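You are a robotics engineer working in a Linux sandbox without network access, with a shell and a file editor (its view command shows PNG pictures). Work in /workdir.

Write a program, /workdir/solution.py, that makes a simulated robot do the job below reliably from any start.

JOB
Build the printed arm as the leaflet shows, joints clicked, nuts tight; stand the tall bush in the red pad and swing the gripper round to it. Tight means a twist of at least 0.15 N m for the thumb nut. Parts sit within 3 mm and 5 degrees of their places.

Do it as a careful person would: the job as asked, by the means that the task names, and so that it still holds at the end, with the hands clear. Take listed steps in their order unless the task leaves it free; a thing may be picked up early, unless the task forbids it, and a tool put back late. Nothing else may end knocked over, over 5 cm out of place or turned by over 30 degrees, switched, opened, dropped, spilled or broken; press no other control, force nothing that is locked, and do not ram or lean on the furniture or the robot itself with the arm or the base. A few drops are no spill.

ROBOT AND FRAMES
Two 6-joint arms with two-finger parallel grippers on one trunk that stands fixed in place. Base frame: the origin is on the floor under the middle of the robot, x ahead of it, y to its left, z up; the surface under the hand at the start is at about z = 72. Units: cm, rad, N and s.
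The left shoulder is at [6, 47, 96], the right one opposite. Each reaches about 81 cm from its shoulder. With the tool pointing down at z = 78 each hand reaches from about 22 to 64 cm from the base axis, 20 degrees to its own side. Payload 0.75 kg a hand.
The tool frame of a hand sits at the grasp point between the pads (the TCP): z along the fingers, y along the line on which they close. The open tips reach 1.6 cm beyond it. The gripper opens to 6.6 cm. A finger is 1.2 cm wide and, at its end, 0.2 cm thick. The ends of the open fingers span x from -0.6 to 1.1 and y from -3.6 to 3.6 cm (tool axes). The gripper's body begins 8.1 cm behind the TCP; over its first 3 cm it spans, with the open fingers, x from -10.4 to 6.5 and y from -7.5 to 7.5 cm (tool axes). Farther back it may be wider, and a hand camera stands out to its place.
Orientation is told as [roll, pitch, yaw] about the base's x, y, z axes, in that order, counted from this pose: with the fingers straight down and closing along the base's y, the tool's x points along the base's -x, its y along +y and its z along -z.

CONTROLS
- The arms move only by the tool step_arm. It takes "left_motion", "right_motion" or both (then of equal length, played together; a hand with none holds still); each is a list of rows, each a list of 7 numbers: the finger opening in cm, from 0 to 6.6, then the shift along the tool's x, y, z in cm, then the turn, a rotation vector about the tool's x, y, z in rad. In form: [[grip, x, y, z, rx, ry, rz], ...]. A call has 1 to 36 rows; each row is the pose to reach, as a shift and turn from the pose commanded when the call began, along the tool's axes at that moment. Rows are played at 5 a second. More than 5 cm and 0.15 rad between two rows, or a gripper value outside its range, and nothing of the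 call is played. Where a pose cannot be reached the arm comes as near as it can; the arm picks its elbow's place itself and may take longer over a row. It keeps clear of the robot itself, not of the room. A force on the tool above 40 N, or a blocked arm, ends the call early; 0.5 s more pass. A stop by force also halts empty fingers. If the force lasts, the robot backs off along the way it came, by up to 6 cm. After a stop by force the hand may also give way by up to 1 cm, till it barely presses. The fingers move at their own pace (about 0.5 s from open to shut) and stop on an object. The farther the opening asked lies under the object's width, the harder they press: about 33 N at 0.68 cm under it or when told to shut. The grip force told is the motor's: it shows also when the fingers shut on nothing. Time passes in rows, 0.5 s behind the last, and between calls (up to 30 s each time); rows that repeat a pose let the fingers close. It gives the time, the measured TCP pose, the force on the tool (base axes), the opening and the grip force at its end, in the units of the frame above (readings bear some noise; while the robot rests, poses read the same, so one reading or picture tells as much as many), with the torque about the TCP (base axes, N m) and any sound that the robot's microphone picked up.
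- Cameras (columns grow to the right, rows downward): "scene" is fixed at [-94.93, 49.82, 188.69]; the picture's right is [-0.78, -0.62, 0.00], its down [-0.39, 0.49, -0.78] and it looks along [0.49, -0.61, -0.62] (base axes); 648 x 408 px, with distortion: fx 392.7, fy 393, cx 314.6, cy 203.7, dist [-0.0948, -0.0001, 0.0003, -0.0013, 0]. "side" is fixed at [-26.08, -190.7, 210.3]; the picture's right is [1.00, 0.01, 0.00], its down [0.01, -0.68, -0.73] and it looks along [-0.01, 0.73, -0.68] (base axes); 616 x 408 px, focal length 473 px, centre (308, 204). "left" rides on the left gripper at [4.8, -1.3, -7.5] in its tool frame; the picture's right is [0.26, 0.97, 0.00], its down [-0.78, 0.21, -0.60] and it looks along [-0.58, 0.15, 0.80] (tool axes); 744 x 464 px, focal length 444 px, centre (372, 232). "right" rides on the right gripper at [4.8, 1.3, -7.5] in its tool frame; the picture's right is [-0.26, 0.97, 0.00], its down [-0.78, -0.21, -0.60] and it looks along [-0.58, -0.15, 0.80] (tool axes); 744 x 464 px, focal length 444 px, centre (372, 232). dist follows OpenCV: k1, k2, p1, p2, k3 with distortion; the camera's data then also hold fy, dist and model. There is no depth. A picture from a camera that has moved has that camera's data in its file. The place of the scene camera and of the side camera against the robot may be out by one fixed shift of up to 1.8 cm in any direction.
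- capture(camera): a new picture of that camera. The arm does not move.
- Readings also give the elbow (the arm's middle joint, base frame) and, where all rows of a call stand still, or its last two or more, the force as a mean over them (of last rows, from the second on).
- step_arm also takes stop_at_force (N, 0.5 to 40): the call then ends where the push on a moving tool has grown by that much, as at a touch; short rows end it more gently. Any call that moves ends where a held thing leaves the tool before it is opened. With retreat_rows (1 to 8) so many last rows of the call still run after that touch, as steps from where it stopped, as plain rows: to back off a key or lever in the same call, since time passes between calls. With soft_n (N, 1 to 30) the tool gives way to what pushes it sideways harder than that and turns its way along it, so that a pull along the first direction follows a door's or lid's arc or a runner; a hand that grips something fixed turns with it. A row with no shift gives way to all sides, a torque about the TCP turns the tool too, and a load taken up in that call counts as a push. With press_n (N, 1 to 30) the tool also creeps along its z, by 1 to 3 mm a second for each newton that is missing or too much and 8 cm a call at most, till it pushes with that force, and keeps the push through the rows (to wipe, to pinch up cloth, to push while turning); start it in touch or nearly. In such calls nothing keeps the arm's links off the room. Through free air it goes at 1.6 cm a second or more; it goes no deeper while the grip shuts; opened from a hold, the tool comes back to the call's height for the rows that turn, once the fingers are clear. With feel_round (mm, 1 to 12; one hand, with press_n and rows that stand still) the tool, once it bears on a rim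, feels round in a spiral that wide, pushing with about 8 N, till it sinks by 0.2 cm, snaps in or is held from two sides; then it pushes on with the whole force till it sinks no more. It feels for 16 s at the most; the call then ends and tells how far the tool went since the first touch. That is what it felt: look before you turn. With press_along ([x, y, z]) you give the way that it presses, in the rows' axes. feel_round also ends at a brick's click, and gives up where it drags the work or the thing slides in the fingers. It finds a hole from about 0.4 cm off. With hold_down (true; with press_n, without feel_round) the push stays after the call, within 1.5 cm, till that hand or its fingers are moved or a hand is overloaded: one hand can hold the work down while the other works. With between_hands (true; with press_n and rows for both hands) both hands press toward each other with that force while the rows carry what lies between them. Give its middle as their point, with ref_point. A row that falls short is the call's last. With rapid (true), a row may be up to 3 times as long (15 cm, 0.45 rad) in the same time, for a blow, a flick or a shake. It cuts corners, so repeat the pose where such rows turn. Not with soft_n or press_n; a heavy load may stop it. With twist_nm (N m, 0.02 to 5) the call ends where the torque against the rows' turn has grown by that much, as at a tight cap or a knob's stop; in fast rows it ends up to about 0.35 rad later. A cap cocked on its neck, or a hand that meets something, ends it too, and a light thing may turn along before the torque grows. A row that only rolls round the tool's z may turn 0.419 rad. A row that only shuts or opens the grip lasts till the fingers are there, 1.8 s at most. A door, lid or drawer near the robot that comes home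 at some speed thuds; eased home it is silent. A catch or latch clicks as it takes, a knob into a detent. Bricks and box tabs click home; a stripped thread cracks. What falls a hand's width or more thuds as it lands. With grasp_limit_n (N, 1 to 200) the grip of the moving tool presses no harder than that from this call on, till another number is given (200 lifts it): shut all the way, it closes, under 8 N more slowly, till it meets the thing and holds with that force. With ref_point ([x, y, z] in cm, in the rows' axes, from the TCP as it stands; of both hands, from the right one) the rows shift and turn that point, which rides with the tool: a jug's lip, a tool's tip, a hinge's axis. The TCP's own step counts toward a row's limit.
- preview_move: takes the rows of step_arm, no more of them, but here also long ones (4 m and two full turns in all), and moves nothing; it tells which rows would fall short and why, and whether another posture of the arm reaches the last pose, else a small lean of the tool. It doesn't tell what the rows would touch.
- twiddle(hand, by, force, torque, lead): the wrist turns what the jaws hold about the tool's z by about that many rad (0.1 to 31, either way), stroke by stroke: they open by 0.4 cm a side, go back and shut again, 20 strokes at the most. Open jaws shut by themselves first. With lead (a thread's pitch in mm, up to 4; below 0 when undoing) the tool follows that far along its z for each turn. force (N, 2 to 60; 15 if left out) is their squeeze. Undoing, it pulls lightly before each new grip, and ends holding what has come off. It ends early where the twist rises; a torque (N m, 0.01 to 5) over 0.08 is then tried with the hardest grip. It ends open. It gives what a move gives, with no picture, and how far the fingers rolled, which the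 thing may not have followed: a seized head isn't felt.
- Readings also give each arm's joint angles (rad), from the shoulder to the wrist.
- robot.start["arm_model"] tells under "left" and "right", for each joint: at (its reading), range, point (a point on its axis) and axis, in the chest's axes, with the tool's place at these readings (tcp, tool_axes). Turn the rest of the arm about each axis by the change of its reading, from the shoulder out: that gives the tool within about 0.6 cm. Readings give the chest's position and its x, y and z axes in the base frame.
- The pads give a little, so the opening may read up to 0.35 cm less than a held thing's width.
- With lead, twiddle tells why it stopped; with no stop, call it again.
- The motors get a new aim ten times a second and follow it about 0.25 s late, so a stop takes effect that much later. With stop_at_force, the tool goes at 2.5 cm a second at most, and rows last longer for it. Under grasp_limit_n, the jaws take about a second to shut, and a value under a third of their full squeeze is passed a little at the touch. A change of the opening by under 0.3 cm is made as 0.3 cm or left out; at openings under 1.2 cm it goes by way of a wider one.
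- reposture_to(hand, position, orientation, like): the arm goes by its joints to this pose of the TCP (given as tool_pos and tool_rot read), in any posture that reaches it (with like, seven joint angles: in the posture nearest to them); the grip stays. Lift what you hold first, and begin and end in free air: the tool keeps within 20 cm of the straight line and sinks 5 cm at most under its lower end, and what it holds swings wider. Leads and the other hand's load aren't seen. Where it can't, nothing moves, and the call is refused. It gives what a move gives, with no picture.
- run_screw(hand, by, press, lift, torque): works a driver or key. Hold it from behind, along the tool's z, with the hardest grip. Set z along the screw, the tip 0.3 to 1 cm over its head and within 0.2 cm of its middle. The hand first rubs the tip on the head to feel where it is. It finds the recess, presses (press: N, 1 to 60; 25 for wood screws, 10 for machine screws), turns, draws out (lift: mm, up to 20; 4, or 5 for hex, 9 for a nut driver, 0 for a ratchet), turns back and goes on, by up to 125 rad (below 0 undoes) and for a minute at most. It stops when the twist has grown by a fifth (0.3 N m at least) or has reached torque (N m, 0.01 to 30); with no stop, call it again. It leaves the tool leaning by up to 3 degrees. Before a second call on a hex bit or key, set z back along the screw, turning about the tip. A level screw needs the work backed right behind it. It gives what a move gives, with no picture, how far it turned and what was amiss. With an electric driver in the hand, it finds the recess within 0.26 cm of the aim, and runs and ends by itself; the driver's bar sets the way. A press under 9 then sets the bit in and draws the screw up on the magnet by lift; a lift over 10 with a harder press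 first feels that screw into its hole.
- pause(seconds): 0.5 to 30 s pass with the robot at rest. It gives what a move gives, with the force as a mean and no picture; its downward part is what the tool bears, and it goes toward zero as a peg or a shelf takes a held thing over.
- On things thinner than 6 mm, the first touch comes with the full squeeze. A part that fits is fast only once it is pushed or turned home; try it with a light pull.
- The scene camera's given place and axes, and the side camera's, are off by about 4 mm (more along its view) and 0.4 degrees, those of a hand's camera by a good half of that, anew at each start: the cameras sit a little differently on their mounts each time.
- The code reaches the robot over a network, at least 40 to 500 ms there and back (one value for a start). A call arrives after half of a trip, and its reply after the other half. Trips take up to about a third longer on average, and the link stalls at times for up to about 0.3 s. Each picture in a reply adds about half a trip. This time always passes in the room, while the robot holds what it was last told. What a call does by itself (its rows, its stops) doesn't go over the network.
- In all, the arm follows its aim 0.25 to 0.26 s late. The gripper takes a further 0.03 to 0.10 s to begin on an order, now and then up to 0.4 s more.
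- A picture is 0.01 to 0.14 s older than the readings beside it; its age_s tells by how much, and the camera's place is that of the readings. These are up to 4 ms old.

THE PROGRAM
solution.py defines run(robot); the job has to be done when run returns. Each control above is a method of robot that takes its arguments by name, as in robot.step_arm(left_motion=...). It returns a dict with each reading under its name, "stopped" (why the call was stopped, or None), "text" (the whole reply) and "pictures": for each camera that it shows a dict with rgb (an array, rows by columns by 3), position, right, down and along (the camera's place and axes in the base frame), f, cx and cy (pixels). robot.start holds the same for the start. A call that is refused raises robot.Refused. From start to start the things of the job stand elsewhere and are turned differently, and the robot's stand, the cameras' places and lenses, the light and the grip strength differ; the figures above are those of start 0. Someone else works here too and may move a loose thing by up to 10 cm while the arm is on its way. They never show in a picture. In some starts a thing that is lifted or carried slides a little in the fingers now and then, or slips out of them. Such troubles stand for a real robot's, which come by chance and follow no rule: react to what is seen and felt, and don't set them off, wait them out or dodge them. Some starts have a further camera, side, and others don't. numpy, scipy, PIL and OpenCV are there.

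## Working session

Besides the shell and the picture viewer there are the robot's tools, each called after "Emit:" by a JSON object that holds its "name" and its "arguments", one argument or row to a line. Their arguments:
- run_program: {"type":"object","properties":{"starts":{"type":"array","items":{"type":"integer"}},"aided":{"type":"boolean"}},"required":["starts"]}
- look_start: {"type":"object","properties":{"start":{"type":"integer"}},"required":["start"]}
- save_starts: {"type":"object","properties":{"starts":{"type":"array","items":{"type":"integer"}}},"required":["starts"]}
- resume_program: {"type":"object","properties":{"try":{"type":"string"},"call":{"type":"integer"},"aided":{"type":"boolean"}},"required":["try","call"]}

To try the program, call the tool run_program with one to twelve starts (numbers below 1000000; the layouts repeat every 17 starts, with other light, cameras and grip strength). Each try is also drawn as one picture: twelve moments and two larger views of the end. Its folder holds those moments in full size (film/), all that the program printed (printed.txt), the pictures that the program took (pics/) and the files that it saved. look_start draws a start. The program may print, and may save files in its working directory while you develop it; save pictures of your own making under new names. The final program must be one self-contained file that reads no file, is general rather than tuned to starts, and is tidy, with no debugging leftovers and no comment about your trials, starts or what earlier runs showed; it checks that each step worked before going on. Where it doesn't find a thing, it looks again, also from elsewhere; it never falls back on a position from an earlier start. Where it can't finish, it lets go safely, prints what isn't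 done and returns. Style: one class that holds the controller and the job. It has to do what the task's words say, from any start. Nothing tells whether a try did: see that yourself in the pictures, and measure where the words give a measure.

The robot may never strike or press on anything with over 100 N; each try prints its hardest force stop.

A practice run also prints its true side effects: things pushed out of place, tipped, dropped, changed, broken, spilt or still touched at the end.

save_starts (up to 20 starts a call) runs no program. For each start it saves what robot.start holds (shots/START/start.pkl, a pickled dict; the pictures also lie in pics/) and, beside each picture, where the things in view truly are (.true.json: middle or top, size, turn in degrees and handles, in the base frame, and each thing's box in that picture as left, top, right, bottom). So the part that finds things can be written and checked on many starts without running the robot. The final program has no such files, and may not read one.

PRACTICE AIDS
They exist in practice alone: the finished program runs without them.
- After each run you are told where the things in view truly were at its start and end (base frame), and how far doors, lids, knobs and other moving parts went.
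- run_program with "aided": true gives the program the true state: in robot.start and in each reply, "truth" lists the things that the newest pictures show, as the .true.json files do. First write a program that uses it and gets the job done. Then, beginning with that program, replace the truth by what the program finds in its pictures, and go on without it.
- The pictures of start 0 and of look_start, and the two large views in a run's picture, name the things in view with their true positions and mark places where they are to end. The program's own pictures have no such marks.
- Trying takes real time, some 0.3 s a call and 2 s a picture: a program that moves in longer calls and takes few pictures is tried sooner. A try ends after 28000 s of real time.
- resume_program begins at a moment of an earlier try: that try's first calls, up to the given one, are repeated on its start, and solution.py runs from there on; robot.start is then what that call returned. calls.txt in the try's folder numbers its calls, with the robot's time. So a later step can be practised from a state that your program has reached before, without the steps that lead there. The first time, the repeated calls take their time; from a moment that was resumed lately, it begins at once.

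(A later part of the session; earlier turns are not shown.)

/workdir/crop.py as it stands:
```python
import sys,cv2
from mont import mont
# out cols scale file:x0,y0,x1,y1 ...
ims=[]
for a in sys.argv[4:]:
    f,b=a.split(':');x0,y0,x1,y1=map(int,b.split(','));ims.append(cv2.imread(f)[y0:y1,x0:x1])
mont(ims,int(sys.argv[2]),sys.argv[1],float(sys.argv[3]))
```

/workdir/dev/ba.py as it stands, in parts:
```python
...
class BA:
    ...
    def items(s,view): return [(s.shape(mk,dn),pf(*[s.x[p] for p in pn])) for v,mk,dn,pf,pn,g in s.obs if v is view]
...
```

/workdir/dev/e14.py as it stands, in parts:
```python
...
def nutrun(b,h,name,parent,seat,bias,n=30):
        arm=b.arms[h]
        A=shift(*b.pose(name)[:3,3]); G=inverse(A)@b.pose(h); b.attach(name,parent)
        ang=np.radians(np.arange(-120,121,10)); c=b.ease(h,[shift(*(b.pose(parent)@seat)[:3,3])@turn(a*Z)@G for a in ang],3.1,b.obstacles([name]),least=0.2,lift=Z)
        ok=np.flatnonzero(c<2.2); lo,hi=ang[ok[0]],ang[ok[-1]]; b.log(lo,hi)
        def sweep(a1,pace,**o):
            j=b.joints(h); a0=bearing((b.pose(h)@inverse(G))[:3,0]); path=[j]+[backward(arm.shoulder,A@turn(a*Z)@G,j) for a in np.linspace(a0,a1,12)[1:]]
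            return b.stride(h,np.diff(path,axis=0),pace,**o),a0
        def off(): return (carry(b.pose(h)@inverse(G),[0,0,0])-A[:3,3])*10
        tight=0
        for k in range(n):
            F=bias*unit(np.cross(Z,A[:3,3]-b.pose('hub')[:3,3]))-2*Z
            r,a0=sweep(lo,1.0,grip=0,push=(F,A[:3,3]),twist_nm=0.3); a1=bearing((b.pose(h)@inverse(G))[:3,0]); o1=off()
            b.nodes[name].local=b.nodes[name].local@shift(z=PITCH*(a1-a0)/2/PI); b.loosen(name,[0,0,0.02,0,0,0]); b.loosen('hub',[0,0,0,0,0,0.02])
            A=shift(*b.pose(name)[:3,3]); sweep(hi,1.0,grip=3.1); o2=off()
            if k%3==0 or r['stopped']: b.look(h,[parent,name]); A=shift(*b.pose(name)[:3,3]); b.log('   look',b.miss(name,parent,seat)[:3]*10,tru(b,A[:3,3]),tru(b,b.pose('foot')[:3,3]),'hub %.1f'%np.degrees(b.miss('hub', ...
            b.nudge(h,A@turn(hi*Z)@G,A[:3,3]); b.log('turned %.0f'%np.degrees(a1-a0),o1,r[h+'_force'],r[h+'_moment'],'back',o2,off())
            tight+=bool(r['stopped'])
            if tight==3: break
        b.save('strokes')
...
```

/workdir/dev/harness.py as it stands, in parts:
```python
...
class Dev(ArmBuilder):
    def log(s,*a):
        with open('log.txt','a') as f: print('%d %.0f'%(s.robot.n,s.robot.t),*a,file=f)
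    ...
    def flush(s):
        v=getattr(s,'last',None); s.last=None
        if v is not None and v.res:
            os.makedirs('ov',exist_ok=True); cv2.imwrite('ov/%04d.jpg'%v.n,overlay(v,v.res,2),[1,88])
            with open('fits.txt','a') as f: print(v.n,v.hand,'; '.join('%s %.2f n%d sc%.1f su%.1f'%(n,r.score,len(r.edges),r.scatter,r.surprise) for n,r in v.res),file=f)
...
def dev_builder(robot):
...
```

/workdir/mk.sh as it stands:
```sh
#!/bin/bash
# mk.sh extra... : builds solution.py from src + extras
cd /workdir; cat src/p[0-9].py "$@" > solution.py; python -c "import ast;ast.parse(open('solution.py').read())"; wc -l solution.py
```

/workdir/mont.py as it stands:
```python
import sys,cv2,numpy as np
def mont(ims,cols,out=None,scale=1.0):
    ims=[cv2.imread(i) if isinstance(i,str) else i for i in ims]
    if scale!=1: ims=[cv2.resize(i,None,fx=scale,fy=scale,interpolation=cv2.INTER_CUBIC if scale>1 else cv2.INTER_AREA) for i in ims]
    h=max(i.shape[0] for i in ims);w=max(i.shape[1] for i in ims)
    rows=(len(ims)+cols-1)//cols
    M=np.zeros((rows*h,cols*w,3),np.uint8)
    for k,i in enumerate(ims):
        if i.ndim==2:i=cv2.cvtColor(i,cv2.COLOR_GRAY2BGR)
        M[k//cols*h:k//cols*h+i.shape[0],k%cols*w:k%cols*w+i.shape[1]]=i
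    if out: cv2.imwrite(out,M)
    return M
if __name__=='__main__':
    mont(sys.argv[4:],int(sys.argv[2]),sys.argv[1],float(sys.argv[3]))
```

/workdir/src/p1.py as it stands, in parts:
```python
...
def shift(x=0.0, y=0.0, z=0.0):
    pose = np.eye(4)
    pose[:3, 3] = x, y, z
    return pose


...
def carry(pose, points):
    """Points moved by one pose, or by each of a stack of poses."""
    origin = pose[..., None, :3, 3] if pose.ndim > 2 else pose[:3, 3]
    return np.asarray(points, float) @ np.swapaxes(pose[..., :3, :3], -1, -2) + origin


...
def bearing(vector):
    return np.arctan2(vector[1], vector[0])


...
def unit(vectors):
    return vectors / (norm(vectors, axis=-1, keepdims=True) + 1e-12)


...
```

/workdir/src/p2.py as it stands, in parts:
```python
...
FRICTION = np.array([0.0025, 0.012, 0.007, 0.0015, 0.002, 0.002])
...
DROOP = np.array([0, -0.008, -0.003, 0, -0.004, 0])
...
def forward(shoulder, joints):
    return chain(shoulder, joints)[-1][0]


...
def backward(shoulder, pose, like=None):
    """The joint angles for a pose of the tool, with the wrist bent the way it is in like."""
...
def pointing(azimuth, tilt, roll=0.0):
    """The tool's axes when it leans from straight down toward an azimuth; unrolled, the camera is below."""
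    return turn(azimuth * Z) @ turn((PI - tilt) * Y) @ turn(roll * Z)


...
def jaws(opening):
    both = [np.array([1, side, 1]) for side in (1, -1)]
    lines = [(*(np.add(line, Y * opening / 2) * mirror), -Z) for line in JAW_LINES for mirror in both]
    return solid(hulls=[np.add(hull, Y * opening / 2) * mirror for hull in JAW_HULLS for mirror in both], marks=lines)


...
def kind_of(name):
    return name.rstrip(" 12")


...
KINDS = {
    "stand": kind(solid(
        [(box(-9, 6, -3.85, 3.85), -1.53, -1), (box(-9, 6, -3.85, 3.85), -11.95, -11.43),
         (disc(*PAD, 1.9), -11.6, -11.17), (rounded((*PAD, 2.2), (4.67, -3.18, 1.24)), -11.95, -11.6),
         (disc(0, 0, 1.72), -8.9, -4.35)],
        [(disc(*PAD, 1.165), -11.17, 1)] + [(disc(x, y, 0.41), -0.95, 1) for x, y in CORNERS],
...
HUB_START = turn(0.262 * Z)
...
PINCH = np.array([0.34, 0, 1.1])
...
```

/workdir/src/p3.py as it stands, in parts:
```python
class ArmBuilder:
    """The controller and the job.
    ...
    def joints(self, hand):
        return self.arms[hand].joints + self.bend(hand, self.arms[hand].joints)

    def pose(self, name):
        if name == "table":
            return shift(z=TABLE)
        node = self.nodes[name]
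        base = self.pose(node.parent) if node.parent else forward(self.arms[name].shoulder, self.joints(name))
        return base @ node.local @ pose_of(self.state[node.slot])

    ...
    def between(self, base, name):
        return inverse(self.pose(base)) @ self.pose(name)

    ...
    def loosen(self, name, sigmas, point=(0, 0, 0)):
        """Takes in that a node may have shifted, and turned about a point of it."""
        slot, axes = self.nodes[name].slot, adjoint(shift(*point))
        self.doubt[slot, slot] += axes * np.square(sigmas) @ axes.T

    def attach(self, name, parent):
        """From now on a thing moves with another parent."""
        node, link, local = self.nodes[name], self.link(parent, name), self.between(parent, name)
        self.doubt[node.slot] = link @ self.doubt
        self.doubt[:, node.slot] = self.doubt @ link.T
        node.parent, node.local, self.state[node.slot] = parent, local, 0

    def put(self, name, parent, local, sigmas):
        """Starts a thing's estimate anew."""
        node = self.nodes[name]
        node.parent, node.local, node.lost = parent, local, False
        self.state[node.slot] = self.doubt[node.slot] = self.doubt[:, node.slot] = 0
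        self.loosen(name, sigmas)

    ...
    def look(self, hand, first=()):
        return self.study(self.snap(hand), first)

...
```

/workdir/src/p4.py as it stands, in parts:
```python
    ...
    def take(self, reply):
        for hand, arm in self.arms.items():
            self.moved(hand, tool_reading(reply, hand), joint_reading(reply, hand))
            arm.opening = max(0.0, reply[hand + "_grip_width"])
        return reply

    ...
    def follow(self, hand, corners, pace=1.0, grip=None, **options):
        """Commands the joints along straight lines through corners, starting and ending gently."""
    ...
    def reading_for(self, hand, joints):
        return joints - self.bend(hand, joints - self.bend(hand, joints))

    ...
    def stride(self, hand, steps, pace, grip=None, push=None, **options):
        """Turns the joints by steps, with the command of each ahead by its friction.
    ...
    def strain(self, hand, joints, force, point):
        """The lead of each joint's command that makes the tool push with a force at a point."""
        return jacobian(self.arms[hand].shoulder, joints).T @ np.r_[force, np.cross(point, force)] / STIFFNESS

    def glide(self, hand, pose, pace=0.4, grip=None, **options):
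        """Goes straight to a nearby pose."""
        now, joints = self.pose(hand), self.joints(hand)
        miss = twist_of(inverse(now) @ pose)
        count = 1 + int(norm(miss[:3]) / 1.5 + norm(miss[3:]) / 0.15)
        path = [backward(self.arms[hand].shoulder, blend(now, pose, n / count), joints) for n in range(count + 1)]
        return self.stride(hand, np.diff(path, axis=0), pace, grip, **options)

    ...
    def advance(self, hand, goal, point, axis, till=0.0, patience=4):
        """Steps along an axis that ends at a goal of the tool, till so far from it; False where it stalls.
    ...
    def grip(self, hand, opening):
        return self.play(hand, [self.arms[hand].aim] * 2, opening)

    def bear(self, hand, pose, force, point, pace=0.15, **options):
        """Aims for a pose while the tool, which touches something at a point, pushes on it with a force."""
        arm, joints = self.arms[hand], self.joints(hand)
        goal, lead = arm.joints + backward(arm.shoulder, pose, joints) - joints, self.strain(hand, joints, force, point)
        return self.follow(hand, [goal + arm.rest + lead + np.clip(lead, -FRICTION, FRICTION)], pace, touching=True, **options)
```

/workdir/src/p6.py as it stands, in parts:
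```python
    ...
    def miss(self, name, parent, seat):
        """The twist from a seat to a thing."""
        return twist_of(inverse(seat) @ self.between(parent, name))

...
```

View /workdir/v/leaf.png

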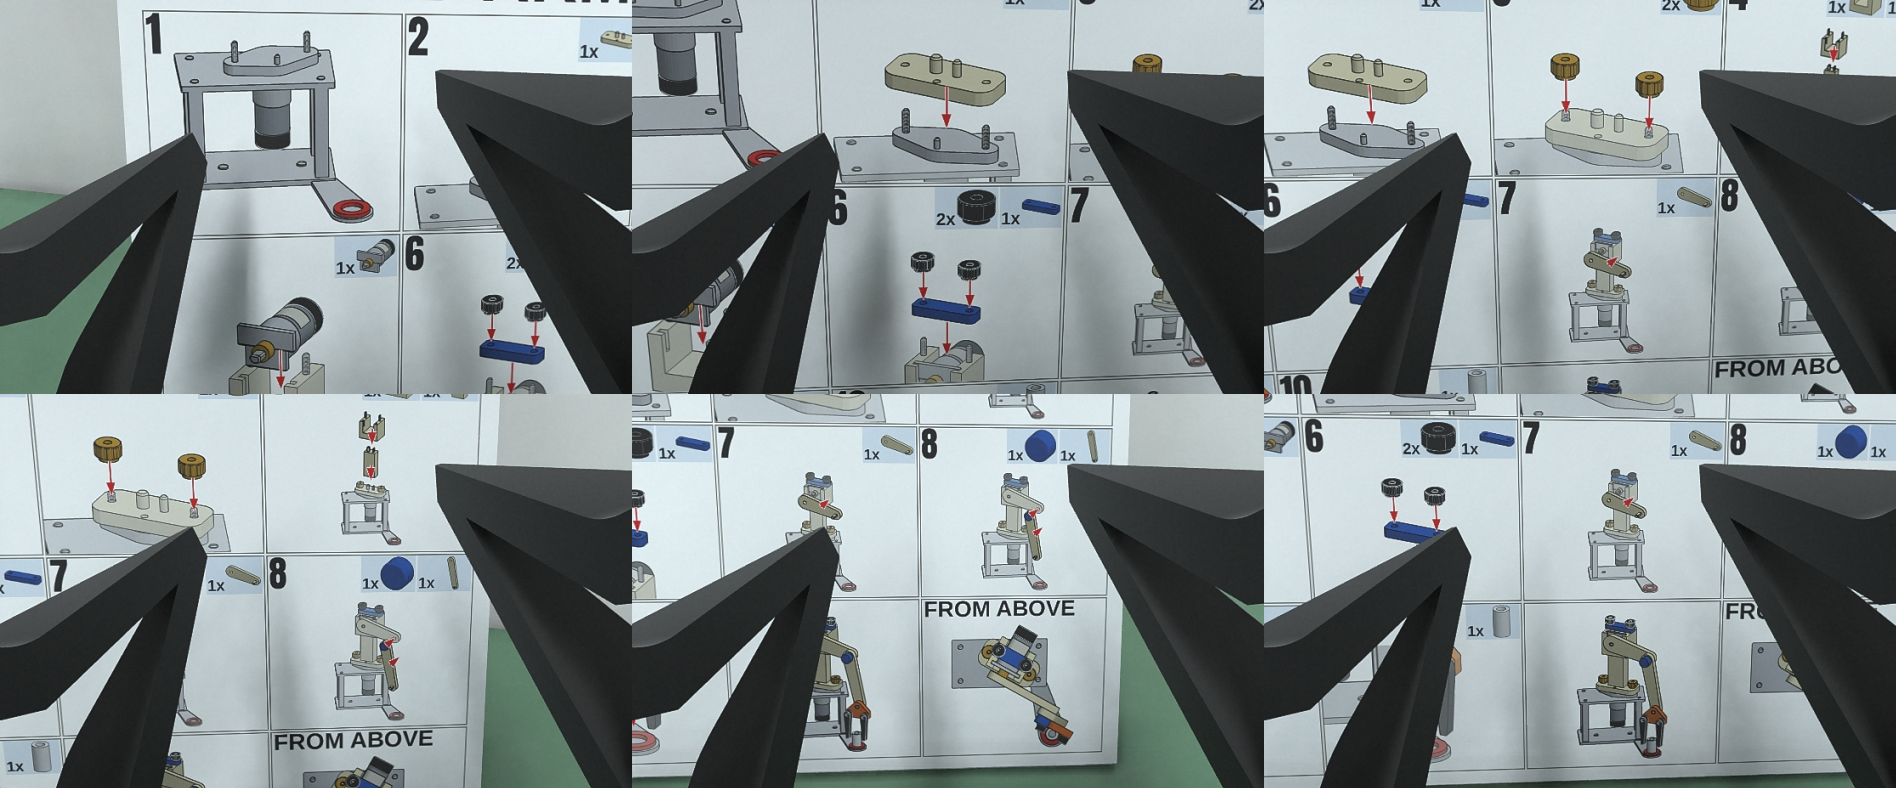

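```bash
cd /workdir; python - <<'E'
import json,numpy as np
np.set_printoptions(linewidth=200,suppress=True,precision=0)
for l in open('runs/020_start0/leads.txt'):
    n,h,t,ld,rows,j,dj,lead,rest=json.loads(l)
    if n<=175 or 205<=n<=230: print(n,int(t),rows,'j',np.array(j)*1000,'lead',np.array(lead)*1000,'rest',np.array(rest)*1000)
E
head -12 runs/020_start0/log.txt; sed -n 1,3p runs/020_start0/calls.txt
```

```text
161 1 11 j [-598. 1033.  565. -477. 1406. 1340.] lead [-1. -9. -7. -4. -1.  2.] rest [ -1. -14.  -1.   2.  -6.  -3.]
162 0 21 j [ -898.   991.   641.   482.  1349. -1173.] lead [ -2.  12. -25.   5.   6.   0.] rest [  1.  -0. -18.   3.   4.   2.]
164 0 3 j [ -898.  1000.   629.   485.  1351. -1173.] lead [  4.  10. -14.   3.  -0.   7.] rest [ 1. -2. -7.  2.  2.  5.]
165 1 22 j [-598. 1044.  540. -484. 1422. 1341.] lead [  1. -12.  18.   1. -14.  12.] rest [ 1. -2. -7.  2.  2.  5.]
166 0 21 j [ -897.  1003.   638.   482.  1354. -1162.] lead [ -1.   9. -22.   4.   6.  -3.] rest [  2.  -3. -15.   3.   4.  -1.]
167 0 3 j [ -897.  1016.   610.   482.  1372. -1165.] lead [-1. -4. -4.  0. -9. -6.] rest [  1. -16.   3.   2. -11.  -4.]
168 1 22 j [-598. 1030.  580. -481. 1393. 1338.] lead [  1. -11. -12.  -2.   2.   6.] rest [  1. -16.   3.   2. -11.  -4.]
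169 0 21 j [ -896.   991.   649.   481.  1338. -1170.] lead [ -2.   8. -23.   6.   9.  -5.] rest [  0.  -4. -16.   4.   7.  -3.]
170 0 2 j [ -897.   995.   639.   484.  1349. -1173.] lead [ -2.   9. -19.   3.   6.  -3.] rest [  0.  -3. -12.   2.   4.  -1.]
171 1 22 j [-597. 1041.  548. -486. 1416. 1333.] lead [-0. -8.  6.  3. -8. 14.] rest [  0.  -3. -12.   2.   4.  -1.]
172 0 21 j [ -896.  1009.   622.   481.  1361. -1166.] lead [ -3.   3. -10.   5.  -0.  -6.] rest [-0. -9. -3.  4. -2. -4.]
174 0 2 j [ -896.  1009.   623.   483.  1357. -1169.] lead [  1.   2. -12.   6.   4.   1.] rest [-0. -9. -5.  5.  2. -1.]
175 1 22 j [-600. 1038.  566. -481. 1401. 1344.] lead [  2. -12.  -1.   1.   5.   5.] rest [-0. -9. -5.  5.  2. -1.]
205 1 22 j [-592. 1037.  568. -482. 1407. 1337.] lead [ 3. -2. -5.  0. -6. 10.] rest [  9.  -3. -12.   3.   5.  -6.]
206 0 21 j [ -886.  1012.   629.   482.  1353. -1181.] lead [-4.  2. -9.  6. -0. -0.] rest [ -1. -10.  -2.   5.  -2.   2.]
207 0 3 j [ -887.  1013.   628.   486.  1356. -1175.] lead [-13.   2. -13.   3.   0.   7.] rest [-11. -10.  -6.   1.  -2.   5.]
208 1 22 j [-604. 1047.  561. -482. 1395. 1348.] lead [ -4. -19.   9.  -1.  -1.  11.] rest [-11. -10.  -6.   1.  -2.   5.]
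209 0 21 j [ -907.  1011.   625.   483.  1353. -1164.] lead [-2. -4.  2.  4. -8. -7.] rest [  0. -16.   9.   2. -10.  -5.]
210 0 4 j [ -907.  1010.   625.   482.  1351. -1164.] lead [ 13.  -1.   1.   1.  -3. -12.] rest [ 11. -13.   8.   2.  -5. -10.]
211 1 22 j [-592. 1027.  598. -486. 1380. 1339.] lead [  5.  -3. -14.   4.   9.   6.] rest [ 11. -13.   8.   2.  -5. -10.]
212 0 21 j [ -885.   992.   669.   482.  1329. -1187.] lead [ -4.  12. -29.   6.  13.   1.] rest [ -1.   0. -22.   4.  11.   3.]
214 0 3 j [ -887.  1020.   615.   486.  1359. -1176.] lead [-12.  -4.   0.   6. -10.   4.] rest [ -9. -16.   7.   5. -12.   2.]
215 1 22 j [-606. 1036.  580. -479. 1381. 1348.] lead [  0.  -4. -16.  -1.  10.   5.] rest [ -9. -16.   7.   5. -12.   2.]
216 0 21 j [ -907.  1000.   647.   483.  1335. -1160.] lead [  1.   8. -18.   6.   3. -10.] rest [  3.  -4. -11.   4.   1.  -8.]
217 0 4 j [ -907.  1012.   623.   483.  1351. -1160.] lead [ 19.   1.   0.   6.  -7. -22.] rest [ 17. -11.   7.   5.  -9. -20.]
218 1 22 j [-593. 1042.  565. -484. 1402. 1327.] lead [14. -5. -0.  5. -9.  5.] rest [ 17. -11.   7.   5.  -9. -20.]
219 0 21 j [ -841.  1012.   644.   488.  1355. -1176.] lead [-40.   0. -15.   1. -15. -16.] rest [-35. -12.  -8.  -0. -17. -14.]
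220 0 7 j [ -841.  1021.   630.   495.  1357. -1175.] lead [-91.  -8. -17. -15. -22.  -6.] rest [-35. -20. -10. -14. -20.  -8.]
221 1 22 j [-633. 1034.  555. -502. 1384. 1341.] lead [ 3. -6. -7.  4. -2.  4.] rest [-35. -20. -10. -14. -20.  -8.]
222 0 22 j [ -939.   992.   636.   468.  1324. -1173.] lead [  7.  12. -23.   3.   5.  -7.] rest [ 10.   0. -16.   1.   3.  -5.]
224 0 7 j [ -933.  1013.   602.   473.  1354. -1161.] lead [ 52.   2.  25.  11. -10. -19.] rest [ 35. -10.  18.   9. -12. -19.]
225 1 22 j [-561. 1047.  572. -477. 1399. 1331.] lead [-0. -9.  5.  1. -9.  3.] rest [ 35. -10.  18.   9. -12. -19.]
226 0 21 j [ -868.  1003.   662.   484.  1341. -1182.] lead [  7.  11. -19.  10.  -4.  -9.] rest [  9.  -1. -12.   8.  -6.  -7.]
227 0 5 j [ -869.  1020.   630.   487.  1356. -1166.] lead [-19.  -5.  -3.   2. -28. -14.] rest [-16. -17.   4.   4. -26. -16.]
228 1 23 j [-610. 1039.  563. -481. 1383. 1332.] lead [-2. -8.  1.  0. -9.  5.] rest [-16. -17.   4.   4. -26. -16.]
229 0 21 j [ -913.  1000.   650.   488.  1316. -1187.] lead [ -0.   7. -21.   1.   6.  -2.] rest [  2.  -5. -14.  -1.   4.  -0.]
230 0 4 j [ -904.  1010.   635.   482.  1334. -1180.] lead [14.  1. -7.  1.  5.  5.] rest [ 12. -11.   0.   2.   3.   3.]
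160 0 -0.8726646259971648 1.2217304763960306
163 312    look [0.83 1.22 5.27] ([51.5, 4.1, 86.7], 89.0) ([52.5, 0.6, 85.4], -74.0) hub 0.1
164 314 turned -50 [-0.21  0.43  0.29] [0.2, 0.3, -0.8] [0.18, 0.02, 0.02] back [-0.59 -0.7   3.18] [ 1.1  -1.41  2.57]
167 329 turned -120 [ 0.11 -0.9   2.29] [-19.5, 12.4, -1.6] [-0.31, -0.07, 0.08] back [-0.93  1.01 -3.14] [-0.04  1.   -2.17]
170 344 turned -119 [ 0.3   0.14 -1.59] [-18.7, 10.9, -4.5] [-0.27, -0.06, 0.15] back [ 0.87 -0.56  1.74] [ 0.46 -0.02  2.21]
173 357    look [0.62 1.21 4.22] ([51.5, 4.1, 86.6], 92.0) ([52.5, 0.5, 85.4], -74.0) hub -0.0
174 359 turned -120 [ 0.09 -0.86  2.69] [-19.5, 13.1, -4.0] [-0.24, -0.09, 0.15] back [ 0.42  0.35 -1.1 ] [ 0.53 -0.02 -1.24]
177 374 turned -120 [-0.09 -1.13 -0.91] [-8.2, 4.7, -5.0] [-0.19, 0.08, 0.06] back [0.1  1.04 0.41] [1.35 0.42 0.42]
180 388 turned -119 [-0.19 -1.66  0.92] [18.0, -12.4, 5.2] [0.25, 0.2, -0.13] back [-1.01  0.57  0.14] [-0.38  0.03  0.13]
183 401    look [0.63 1.12 3.05] ([51.5, 4.1, 86.5], 92.0) ([52.5, 0.6, 85.4], -75.0) hub -0.5
184 403 turned -120 [0.28 0.06 0.51] [11.7, -6.6, 3.9] [0.3, 0.32, -0.1] back [ 0.04 -0.78  0.87] [ 0.7  -0.19  0.28]
187 418 turned -120 [-0.45 -1.41  0.62] [-12.2, 7.3, -2.3] [-0.23, 0.08, -0.04] back [ 0.65  1.72 -1.1 ] [ 1.08  1.5  -0.7 ]
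1 2.2 s step_arm
2 2.7 s capture
3 9.6 s step_arm
```

```bash
cd /workdir; ls runs/020_start0/ov runs/020_start0/pics | head -50 | tr '\n' ' '; python mont.py v/a.png 2 0.6 runs/020_start0/ov/0{173,203,213,223}.jpg
```

```text
runs/020_start0/ov: 0163.jpg 0173.jpg 0183.jpg 0193.jpg 0203.jpg 0213.jpg 0223.jpg 0233.jpg 0243.jpg 0253.jpg  runs/020_start0/pics: 197_left.json 197_left.png 209_left.json 209_left.png 221_left.json 221_left.png 233_left.json 233_left.png 245_left.json 245_left.png 256_left.json 256_left.png 268_left.json 268_left.png 279_left.json 279_left.png 290_left.json 290_left.png 301_left.json 301_left.png 
```

View /workdir/v/a.png

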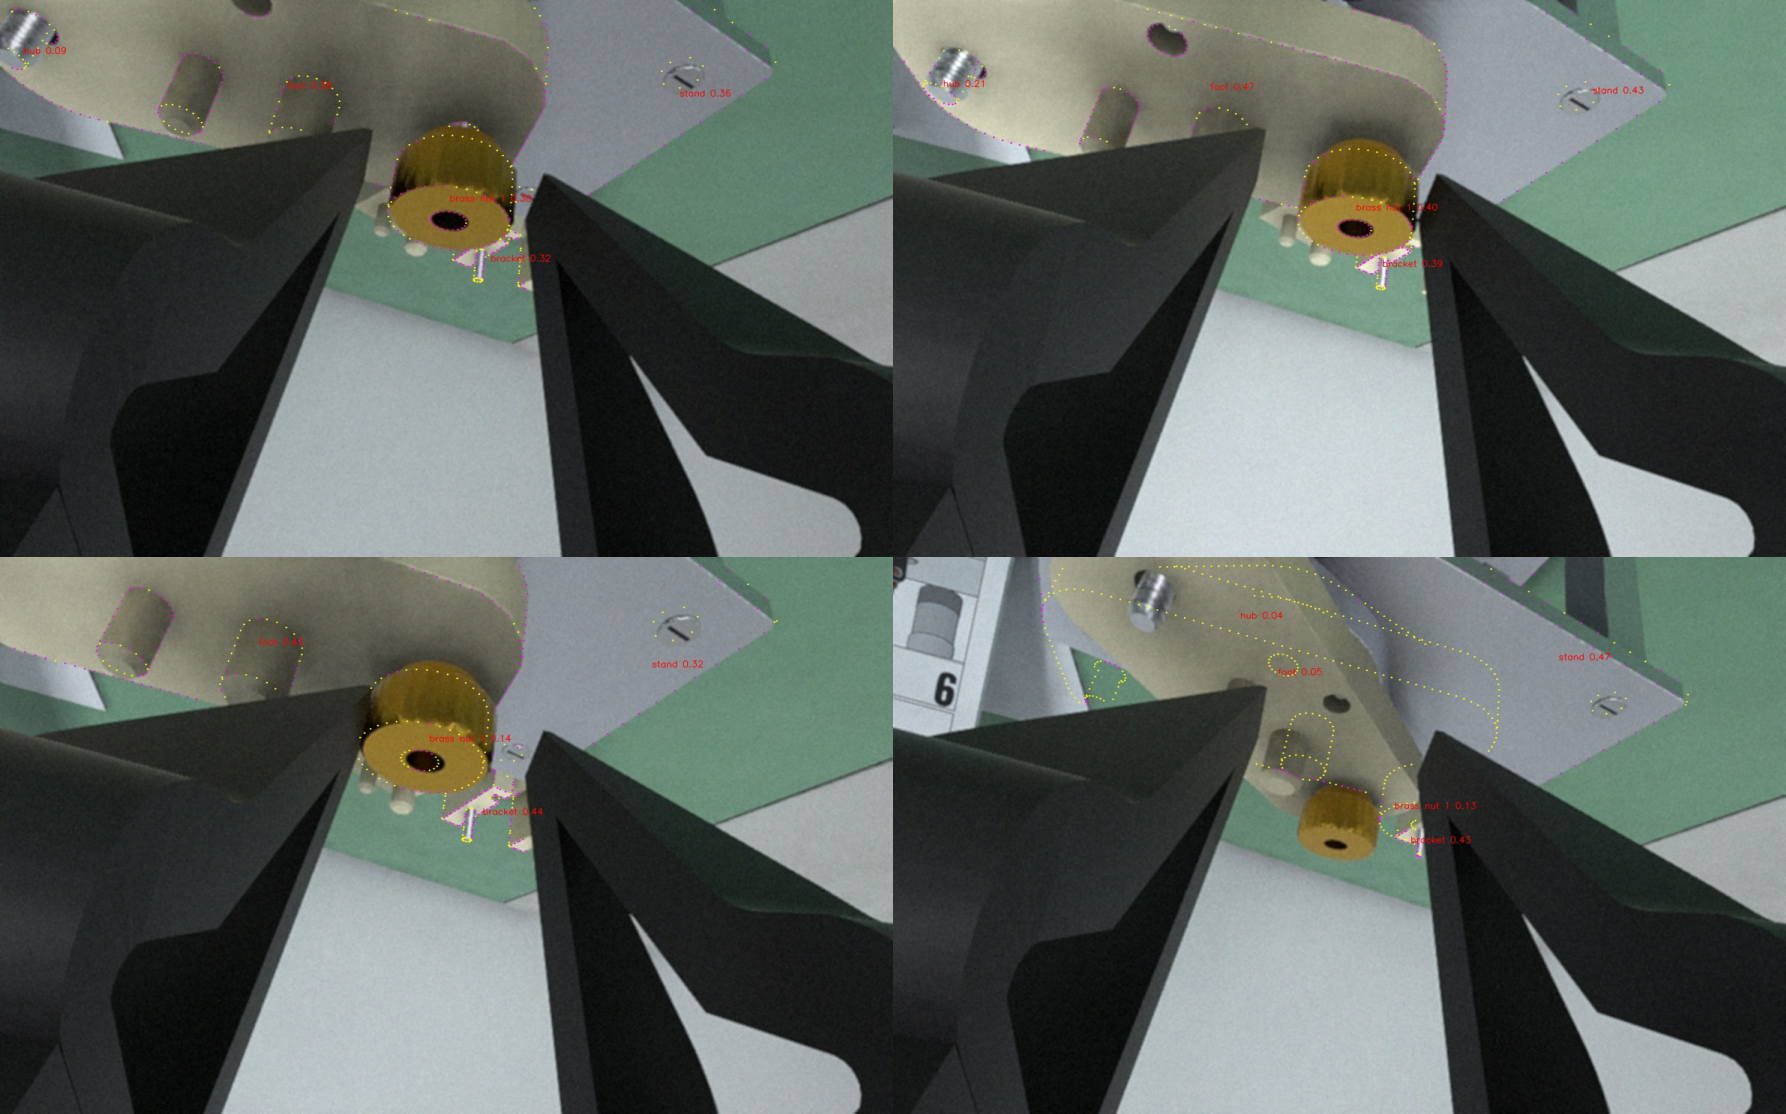

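```bash
cd /workdir/dev; cat off.py; cat > t31.py <<'E'
from off import *
import pickle
def load(f):
    b=ArmBuilder.__new__(ArmBuilder); b.__dict__.update(pickle.load(open(f,'rb')))
    for n,v in b.nodes.items(): v.kind=KINDS[kind_of(n)] if v.kind else None
    return b
if __name__=='__main__':
  for f in('149','160'):
    b=load('/workdir/runs/018_start0/ck/%s.pkl'%f)
    G=b.between('brass nut 1','left'); c=carry(G,jaws(2.1).corners); print(c[np.argsort(c[:,2])[:4]].round(2),np.degrees(np.arccos(-G[2,2])))
    print(b.miss('brass nut 1','foot',shift(-3.7,0,1.2)).round(3), b.pose('brass nut 1')[:3,3],b.pose('foot')[:3,3], b.pose('left')[:3,2])
E
python t31.py; cd ..; python crop.py v/a.png 2 3 runs/020_start0/pics/245_left.png:220,20,500,230 runs/020_start0/pics/256_left.png:220,20,500,230
```

```text
# offline replay helpers
import sys,json,pickle,glob,time,cv2,numpy as np
sys.path.insert(0,'/workdir')
exec(compile(''.join(open('/workdir/src/p%d.py'%i).read() for i in range(1,10) if glob.glob('/workdir/src/p%d.py'%i)),'sol','exec'))
np.set_printoptions(linewidth=200,suppress=True,precision=2)
def loadpic(p):
    c=json.load(open(p[:-4]+'.json')); c['rgb']=cv2.imread(p)[:,:,::-1].copy(); return c
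class Fake:
    def __init__(s,start): s.start=start; s.next=None
    def capture(s,camera): return {'pictures':{camera:s.next}}
def overlay(view,results,S=1):
    im=cv2.resize(np.clip(view.smooth,0,255).astype(np.uint8)[:,:,::-1].copy(),None,fx=S,fy=S,interpolation=cv2.INTER_CUBIC)
    for name,r in results:
        if r is None: continue
        px,n,_=edge_terms(view,r.pose,r.edges); o,w=match(view,px,n,1.0)
        for p,ww in zip(px,w): cv2.circle(im,tuple(np.round(((p+.5)*S-.5)*16).astype(int)),12,(255,0,255) if ww>.25 else (0,255,255),-1,cv2.LINE_AA,4)
        cv2.putText(im,'%s %.2f'%(name,r.score),tuple((np.clip(px.mean(0),[0,12],[650,460])*S).astype(int)),0,0.45,(0,0,255),1,cv2.LINE_AA)
    return im
[[-0.28  1.29  0.32]
 [-0.27  1.04  0.32]
 [-0.27 -1.06  0.32]
 [-0.27 -1.31  0.33]] 28.758756899939954
[ 0.07 -0.03  1.83 -0.    0.01  0.35] [52.1   4.08 87.24] [53.13  0.61 84.2 ] [ 0.28 -0.38 -0.88]
[[-0.3   1.28  0.34]
 [-0.3   1.03  0.34]
 [-0.3  -1.07  0.34]
 [-0.29 -1.32  0.34]] 28.36815008941482
[ 0.1   0.14  0.53  0.   -0.01  0.34] [52.26  4.1  85.94] [53.12  0.61 84.21] [ 0.29 -0.39 -0.87]
```

View /workdir/v/a.png

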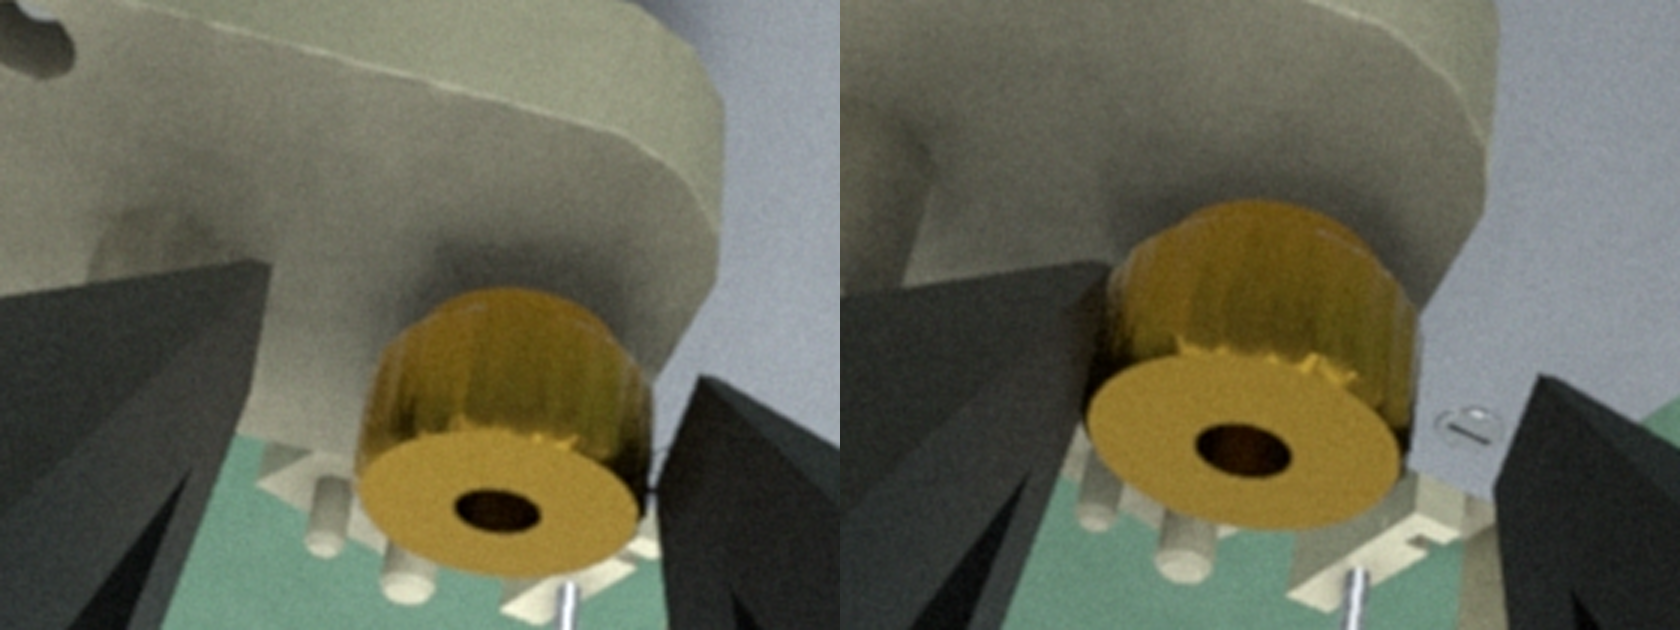

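```bash
cd /workdir; python - <<'E'
import json,numpy as np,glob
np.set_printoptions(linewidth=200,suppress=True,precision=0)
for r in('018','019','020'):
    print(r); out=[]
    for l in open('runs/%s_start0/leads.txt'%r):
        n,h,t,ld,rows,j,dj,lead,rest=json.loads(l)
        if rows<=7 and not t and n>80: out.append('%d:r%d dj%.0f l%.0f'%(n,rows,dj[0]*1e3,lead[0]*1e3))
    print('; '.join(out))
E
```

```text
018
81:r5 dj-50 l-3; 83:r3 dj-5 l-1; 84:r2 dj-2 l-0; 85:r2 dj-1 l-3; 86:r3 dj-5 l-2; 87:r2 dj-4 l-2; 88:r2 dj-3 l-1; 89:r2 dj-1 l-1; 90:r5 dj-0 l-1; 96:r3 dj3 l3; 97:r3 dj1 l3; 98:r3 dj2 l2; 99:r3 dj-1 l3; 102:r3 dj-1 l4; 103:r3 dj1 l3; 104:r3 dj-1 l-3; 105:r2 dj-1 l-3; 106:r1 dj-3 l0; 120:r2 dj-0 l1; 121:r6 dj49 l0; 127:r6 dj44 l1; 129:r3 dj4 l4; 130:r2 dj8 l0; 131:r2 dj0 l1; 132:r3 dj0 l4; 133:r3 dj5 l5; 134:r2 dj3 l5; 135:r2 dj1 l4; 136:r5 dj-0 l4; 142:r3 dj-1 l-3; 143:r3 dj0 l-4; 144:r3 dj-0 l-5; 145:r2 dj-2 l-4; 146:r1 dj-0 l-4; 147:r1 dj-2 l-2; 150:r3 dj-0 l-2; 151:r3 dj-0 l4; 152:r3 dj1 l3; 153:r2 dj2 l1
019
162:r2 dj0 l1; 165:r4 dj0 l10; 166:r2 dj4 l7; 169:r2 dj4 l1; 172:r3 dj1 l6; 173:r2 dj3 l4; 176:r2 dj-1 l2; 179:r3 dj-0 l6; 180:r2 dj2 l3; 183:r2 dj0 l-2; 186:r3 dj3 l6; 187:r2 dj3 l3; 190:r2 dj-1 l-4; 193:r4 dj2 l14; 194:r2 dj8 l6; 197:r2 dj-9 l-1; 200:r4 dj1 l9; 201:r2 dj-1 l10; 204:r2 dj-3 l8; 207:r3 dj-0 l-11; 208:r2 dj-1 l-10; 211:r2 dj1 l3; 214:r2 dj-0 l-7; 215:r2 dj-0 l-6; 218:r2 dj1 l1; 221:r2 dj-1 l-3; 222:r2 dj0 l-3; 225:r2 dj2 l1; 228:r2 dj0 l5; 229:r2 dj0 l5; 232:r2 dj0 l2; 235:r3 dj1 l8; 236:r2 dj0 l8; 239:r2 dj0 l2; 242:r2 dj-1 l-4; 243:r2 dj-0 l-3; 246:r2 dj0 l0; 249:r3 dj-0 l5; 250:r2 dj0 l5; 253:r2 dj0 l3; 256:r2 dj0 l-9; 257:r2 dj-0 l-9
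020
164:r3 dj2 l4; 167:r3 dj1 l-1; 170:r2 dj-1 l-2; 174:r2 dj2 l1; 177:r2 dj-0 l-4; 180:r2 dj-1 l-4; 184:r3 dj3 l2; 187:r2 dj-1 l-8; 190:r3 dj-1 l11; 194:r3 dj1 l-13; 197:r4 dj4 l12; 200:r3 dj-1 l-12; 204:r4 dj1 l11; 207:r3 dj-1 l-13; 210:r4 dj0 l13; 214:r3 dj-1 l-12; 217:r4 dj-0 l19; 220:r7 dj-1 l-91; 224:r7 dj8 l52; 227:r5 dj-0 l-19; 230:r4 dj9 l14; 234:r4 dj-2 l-11; 237:r4 dj10 l4; 240:r3 dj1 l-8; 244:r3 dj6 l4; 247:r2 dj-1 l-3; 250:r2 dj-0 l-2; 254:r3 dj3 l3; 257:r3 dj2 l4; 260:r4 dj-1 l24
```

```bash
cd /workdir; ls runs/020_start0/film; python - <<'E'
import cv2,glob
f=sorted(glob.glob('runs/020_start0/film/*')); print([cv2.imread(x).shape for x in f[:2]])
E
python mont.py v/a.png 3 0.7 $(ls runs/020_start0/film/* | sed -n '6,11p')
```

```text
00_301s.png
01_322s.png
02_367s.png
03_388s.png
04_434s.png
05_458s.png
06_518s.png
07_548s.png
08_612s.png
09_647s.png
10_725s.png
11_732s.png
[(400, 640, 3), (400, 640, 3)]
```

View /workdir/v/a.png

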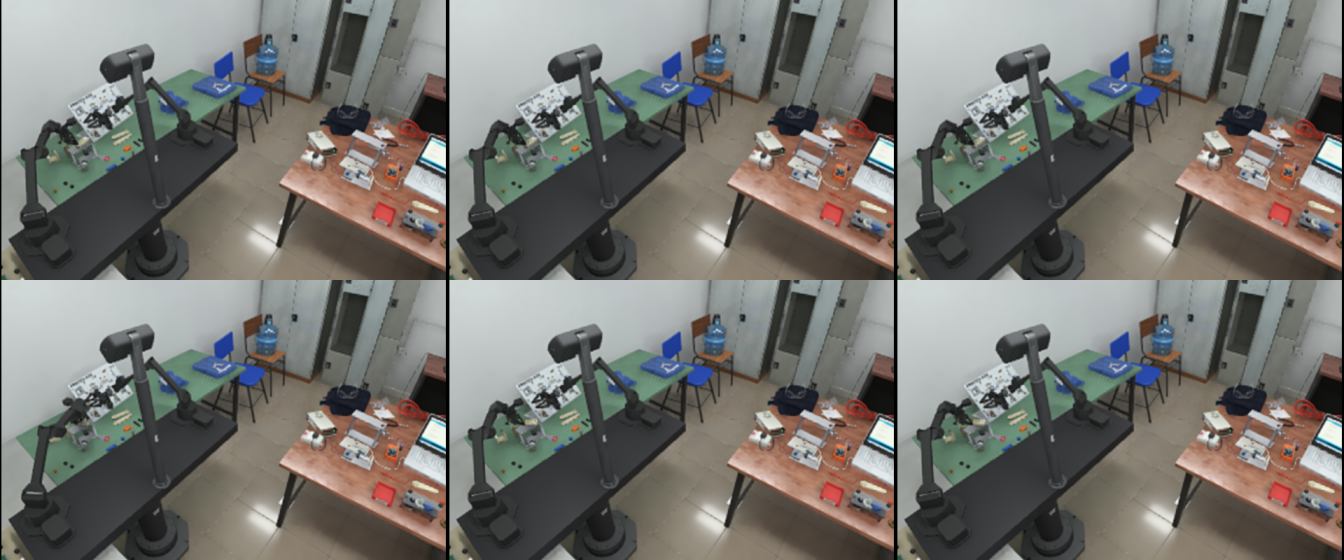

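```bash
cd /workdir; cat > dev/e15.py <<'E'
def tru(b,near):
    t=min(b.robot.truth,key=lambda t:norm(np.subtract(t['centre'],near))) if b.robot.truth else None
    return t and (t['centre'],t.get('yaw'))
def run(robot):
    b=dev_builder(robot); b.robot.n=214
    try:
        h='left'; name='brass nut 1'; arm=b.arms[h]; b.attach(name,'foot'); b.put(name,'foot',shift(-3.7,0,1.27),[.02,.02,.05,.01,.01,.01])
        b.take(robot.start); arm.grip=3.1; arm.aim=forward(arm.shoulder,arm.joints+np.array([-12,-4,0,6,-10,4])/1e3); arm.rest=DROOP
        b.loosen('hub',[0,0,0,0,0,.03])
        b.glide(h,shift(z=2)@b.pose(h)); b.look(h,['foot',name])
        C=(b.pose('stand')@HUB_START@shift(-3.7,0,1.45))[:3,3]; tilt=0.52
        tool=lambda az: shift(*C)@shift(z=.55+.5*(np.cos(tilt)+np.sin(tilt)))@pointing(az,tilt)@shift(*-PINCH)
        hi,lo=np.radians([-45,-100])
        b.glide(h,shift(z=2)@tool(hi),1.0); b.look(h,['foot',name]); C=(b.pose('hub')@shift(-3.7,0,1.45))[:3,3]; b.advance(h,tool(hi),PINCH,-Z)
        def sweep(a0,a1,pace,**o):
            j=b.joints(h); path=[j]+[backward(arm.shoulder,tool(a),j) for a in np.linspace(a0,a1,8)]
            return b.stride(h,np.diff(path,axis=0),pace,**o)
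        az=lambda: bearing(b.pose(h)[:3,2]); off=lambda: (carry(b.pose(h),PINCH)-carry(tool(az()),PINCH))*10
        def show(): b.look(h,['foot',name]); b.log('    truth',tru(b,b.pose(name)[:3,3]),tru(b,b.pose('foot')[:3,3]),'hub %.1f'%np.degrees(b.miss('hub','stand',HUB_START)[5]),b.miss(name,'foot',shift(-3.7,0,1.2))[:3]*10)
        show(); rest=arm.rest.copy(); stops=0
        for k in range(12):
            tw=[.1,.15,.2,.3,.45,.7,1.0][stops]
            F=10*unit(np.cross(Z,C-b.pose('hub')[:3,3]))-2*Z
            b.grip(h,0); arm.rest=rest
            r=b.bear(h,b.pose(h),F,C); b.log('bias',off(),r[h+'_force'],r[h+'_moment'],arm.opening,r[h+'_grasp_force'])
            j=b.joints(h); path=[backward(arm.shoulder,tool(a),j) for a in np.linspace(az(),lo,8)]
            cs=[b.reading_for(h,q)+rest+b.strain(h,q,F,C)+FRICTION*np.sign(q-p) for p,q in zip(path,path[1:])]
            r=b.follow(h,cs,0.4,touching=True,twist_nm=tw); b.log('twist',tw,'az %.1f'%np.degrees(az()),off(),r[h+'_force'],r[h+'_moment'],r['stopped'],arm.opening)
            stops+=bool(r['stopped'])
            b.loosen('hub',[0,0,0,0,0,.03]); show()
            arm.rest=rest; b.bear(h,b.pose(h),0*Z,C,0.3); b.grip(h,3.1); arm.rest=rest; sweep(az(),hi,1.0); b.log('back',off(),arm.rest*1e3); rest=0.5*(rest+arm.rest)
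            if stops==7: break
    except Exception: b.log(traceback.format_exc())
    b.flush()
E
./mk.sh dev/harness.py dev/e15.py; echo 018_start0 160 > dev/resume.txt
```

```text
1511 solution.py
```

Emit:
{"name": "resume_program", "arguments": {
  "try": "020_start0",
  "call": 214,
  "aided": true
}}

```text
start 0: the program ran to its end; ended at 796 s after 97 calls; force stops 0; side effects: none; picture: runs/021_start0/film.png
truly, at the start (base frame, cm): arm foot middle [55.3, 15.9, 73.2], turned -66.0 degrees; gear motor middle [43.8, 7.7, 73.9], turned -120.0 degrees; motor clamp middle [31.3, -3.5, 72.5], turned -93.0 degrees; tall bush middle [29.1, -19.5, 73.8], turned -100.0 degrees; arm column middle [63.6, 7.4, 76.6], turned -106.0 degrees; shoulder bracket middle [67.9, 16.5, 75.6], turned -92.0 degrees; upper arm middle [55.1, -27.5, 73.6], turned -90.0 degrees; forearm middle [48.8, -25.5, 73.2], turned -12.0 degrees; elbow cap middle [32.5, -13.1, 72.7], turned -96.0 degrees; gripper body middle [38.9, -21.4, 73.2], turned -101.0 degrees; gripper finger middle [37.1, -28.5, 72.6], turned -93.0 degrees; gripper finger middle [37.1, -32.9, 72.6], turned -78.0 degrees; thumb nut middle [40.7, 29.3, 72.7], turned 143.0 degrees; thumb nut middle [35.4, 8.6, 72.7], turned -177.0 degrees; thumb nut middle [41.4, 22.0, 72.7], turned -163.0 degrees; thumb nut middle [35.8, 20.8, 72.7], turned -177.0 degrees
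truly, at the end (base frame, cm): arm foot middle [52.5, 0.5, 85.4], turned -75.0 degrees; gear motor middle [43.8, 7.7, 73.9], turned -120.0 degrees; motor clamp middle [31.3, -3.5, 72.5], turned -93.0 degrees; tall bush middle [29.1, -19.5, 73.8], turned -100.0 degrees; arm column middle [63.6, 7.4, 76.6], turned -106.0 degrees; shoulder bracket middle [67.9, 16.5, 75.6], turned -92.0 degrees; upper arm middle [55.1, -27.5, 73.6], turned -90.0 degrees; forearm middle [48.8, -25.5, 73.2], turned -12.0 degrees; elbow cap middle [32.5, -13.1, 72.7], turned -96.0 degrees; gripper body middle [38.9, -21.4, 73.2], turned -101.0 degrees; gripper finger middle [37.1, -28.5, 72.6], turned -93.0 degrees; gripper finger middle [37.1, -32.9, 72.6], turned -78.0 degrees; thumb nut middle [40.7, 29.3, 72.7], turned 143.0 degrees; thumb nut middle [51.5, 4.1, 86.1], turned 115.0 degrees; thumb nut middle [41.4, 22.0, 72.7], turned -163.0 degrees; thumb nut middle [35.8, 20.8, 72.7], turned -177.0 degrees
```

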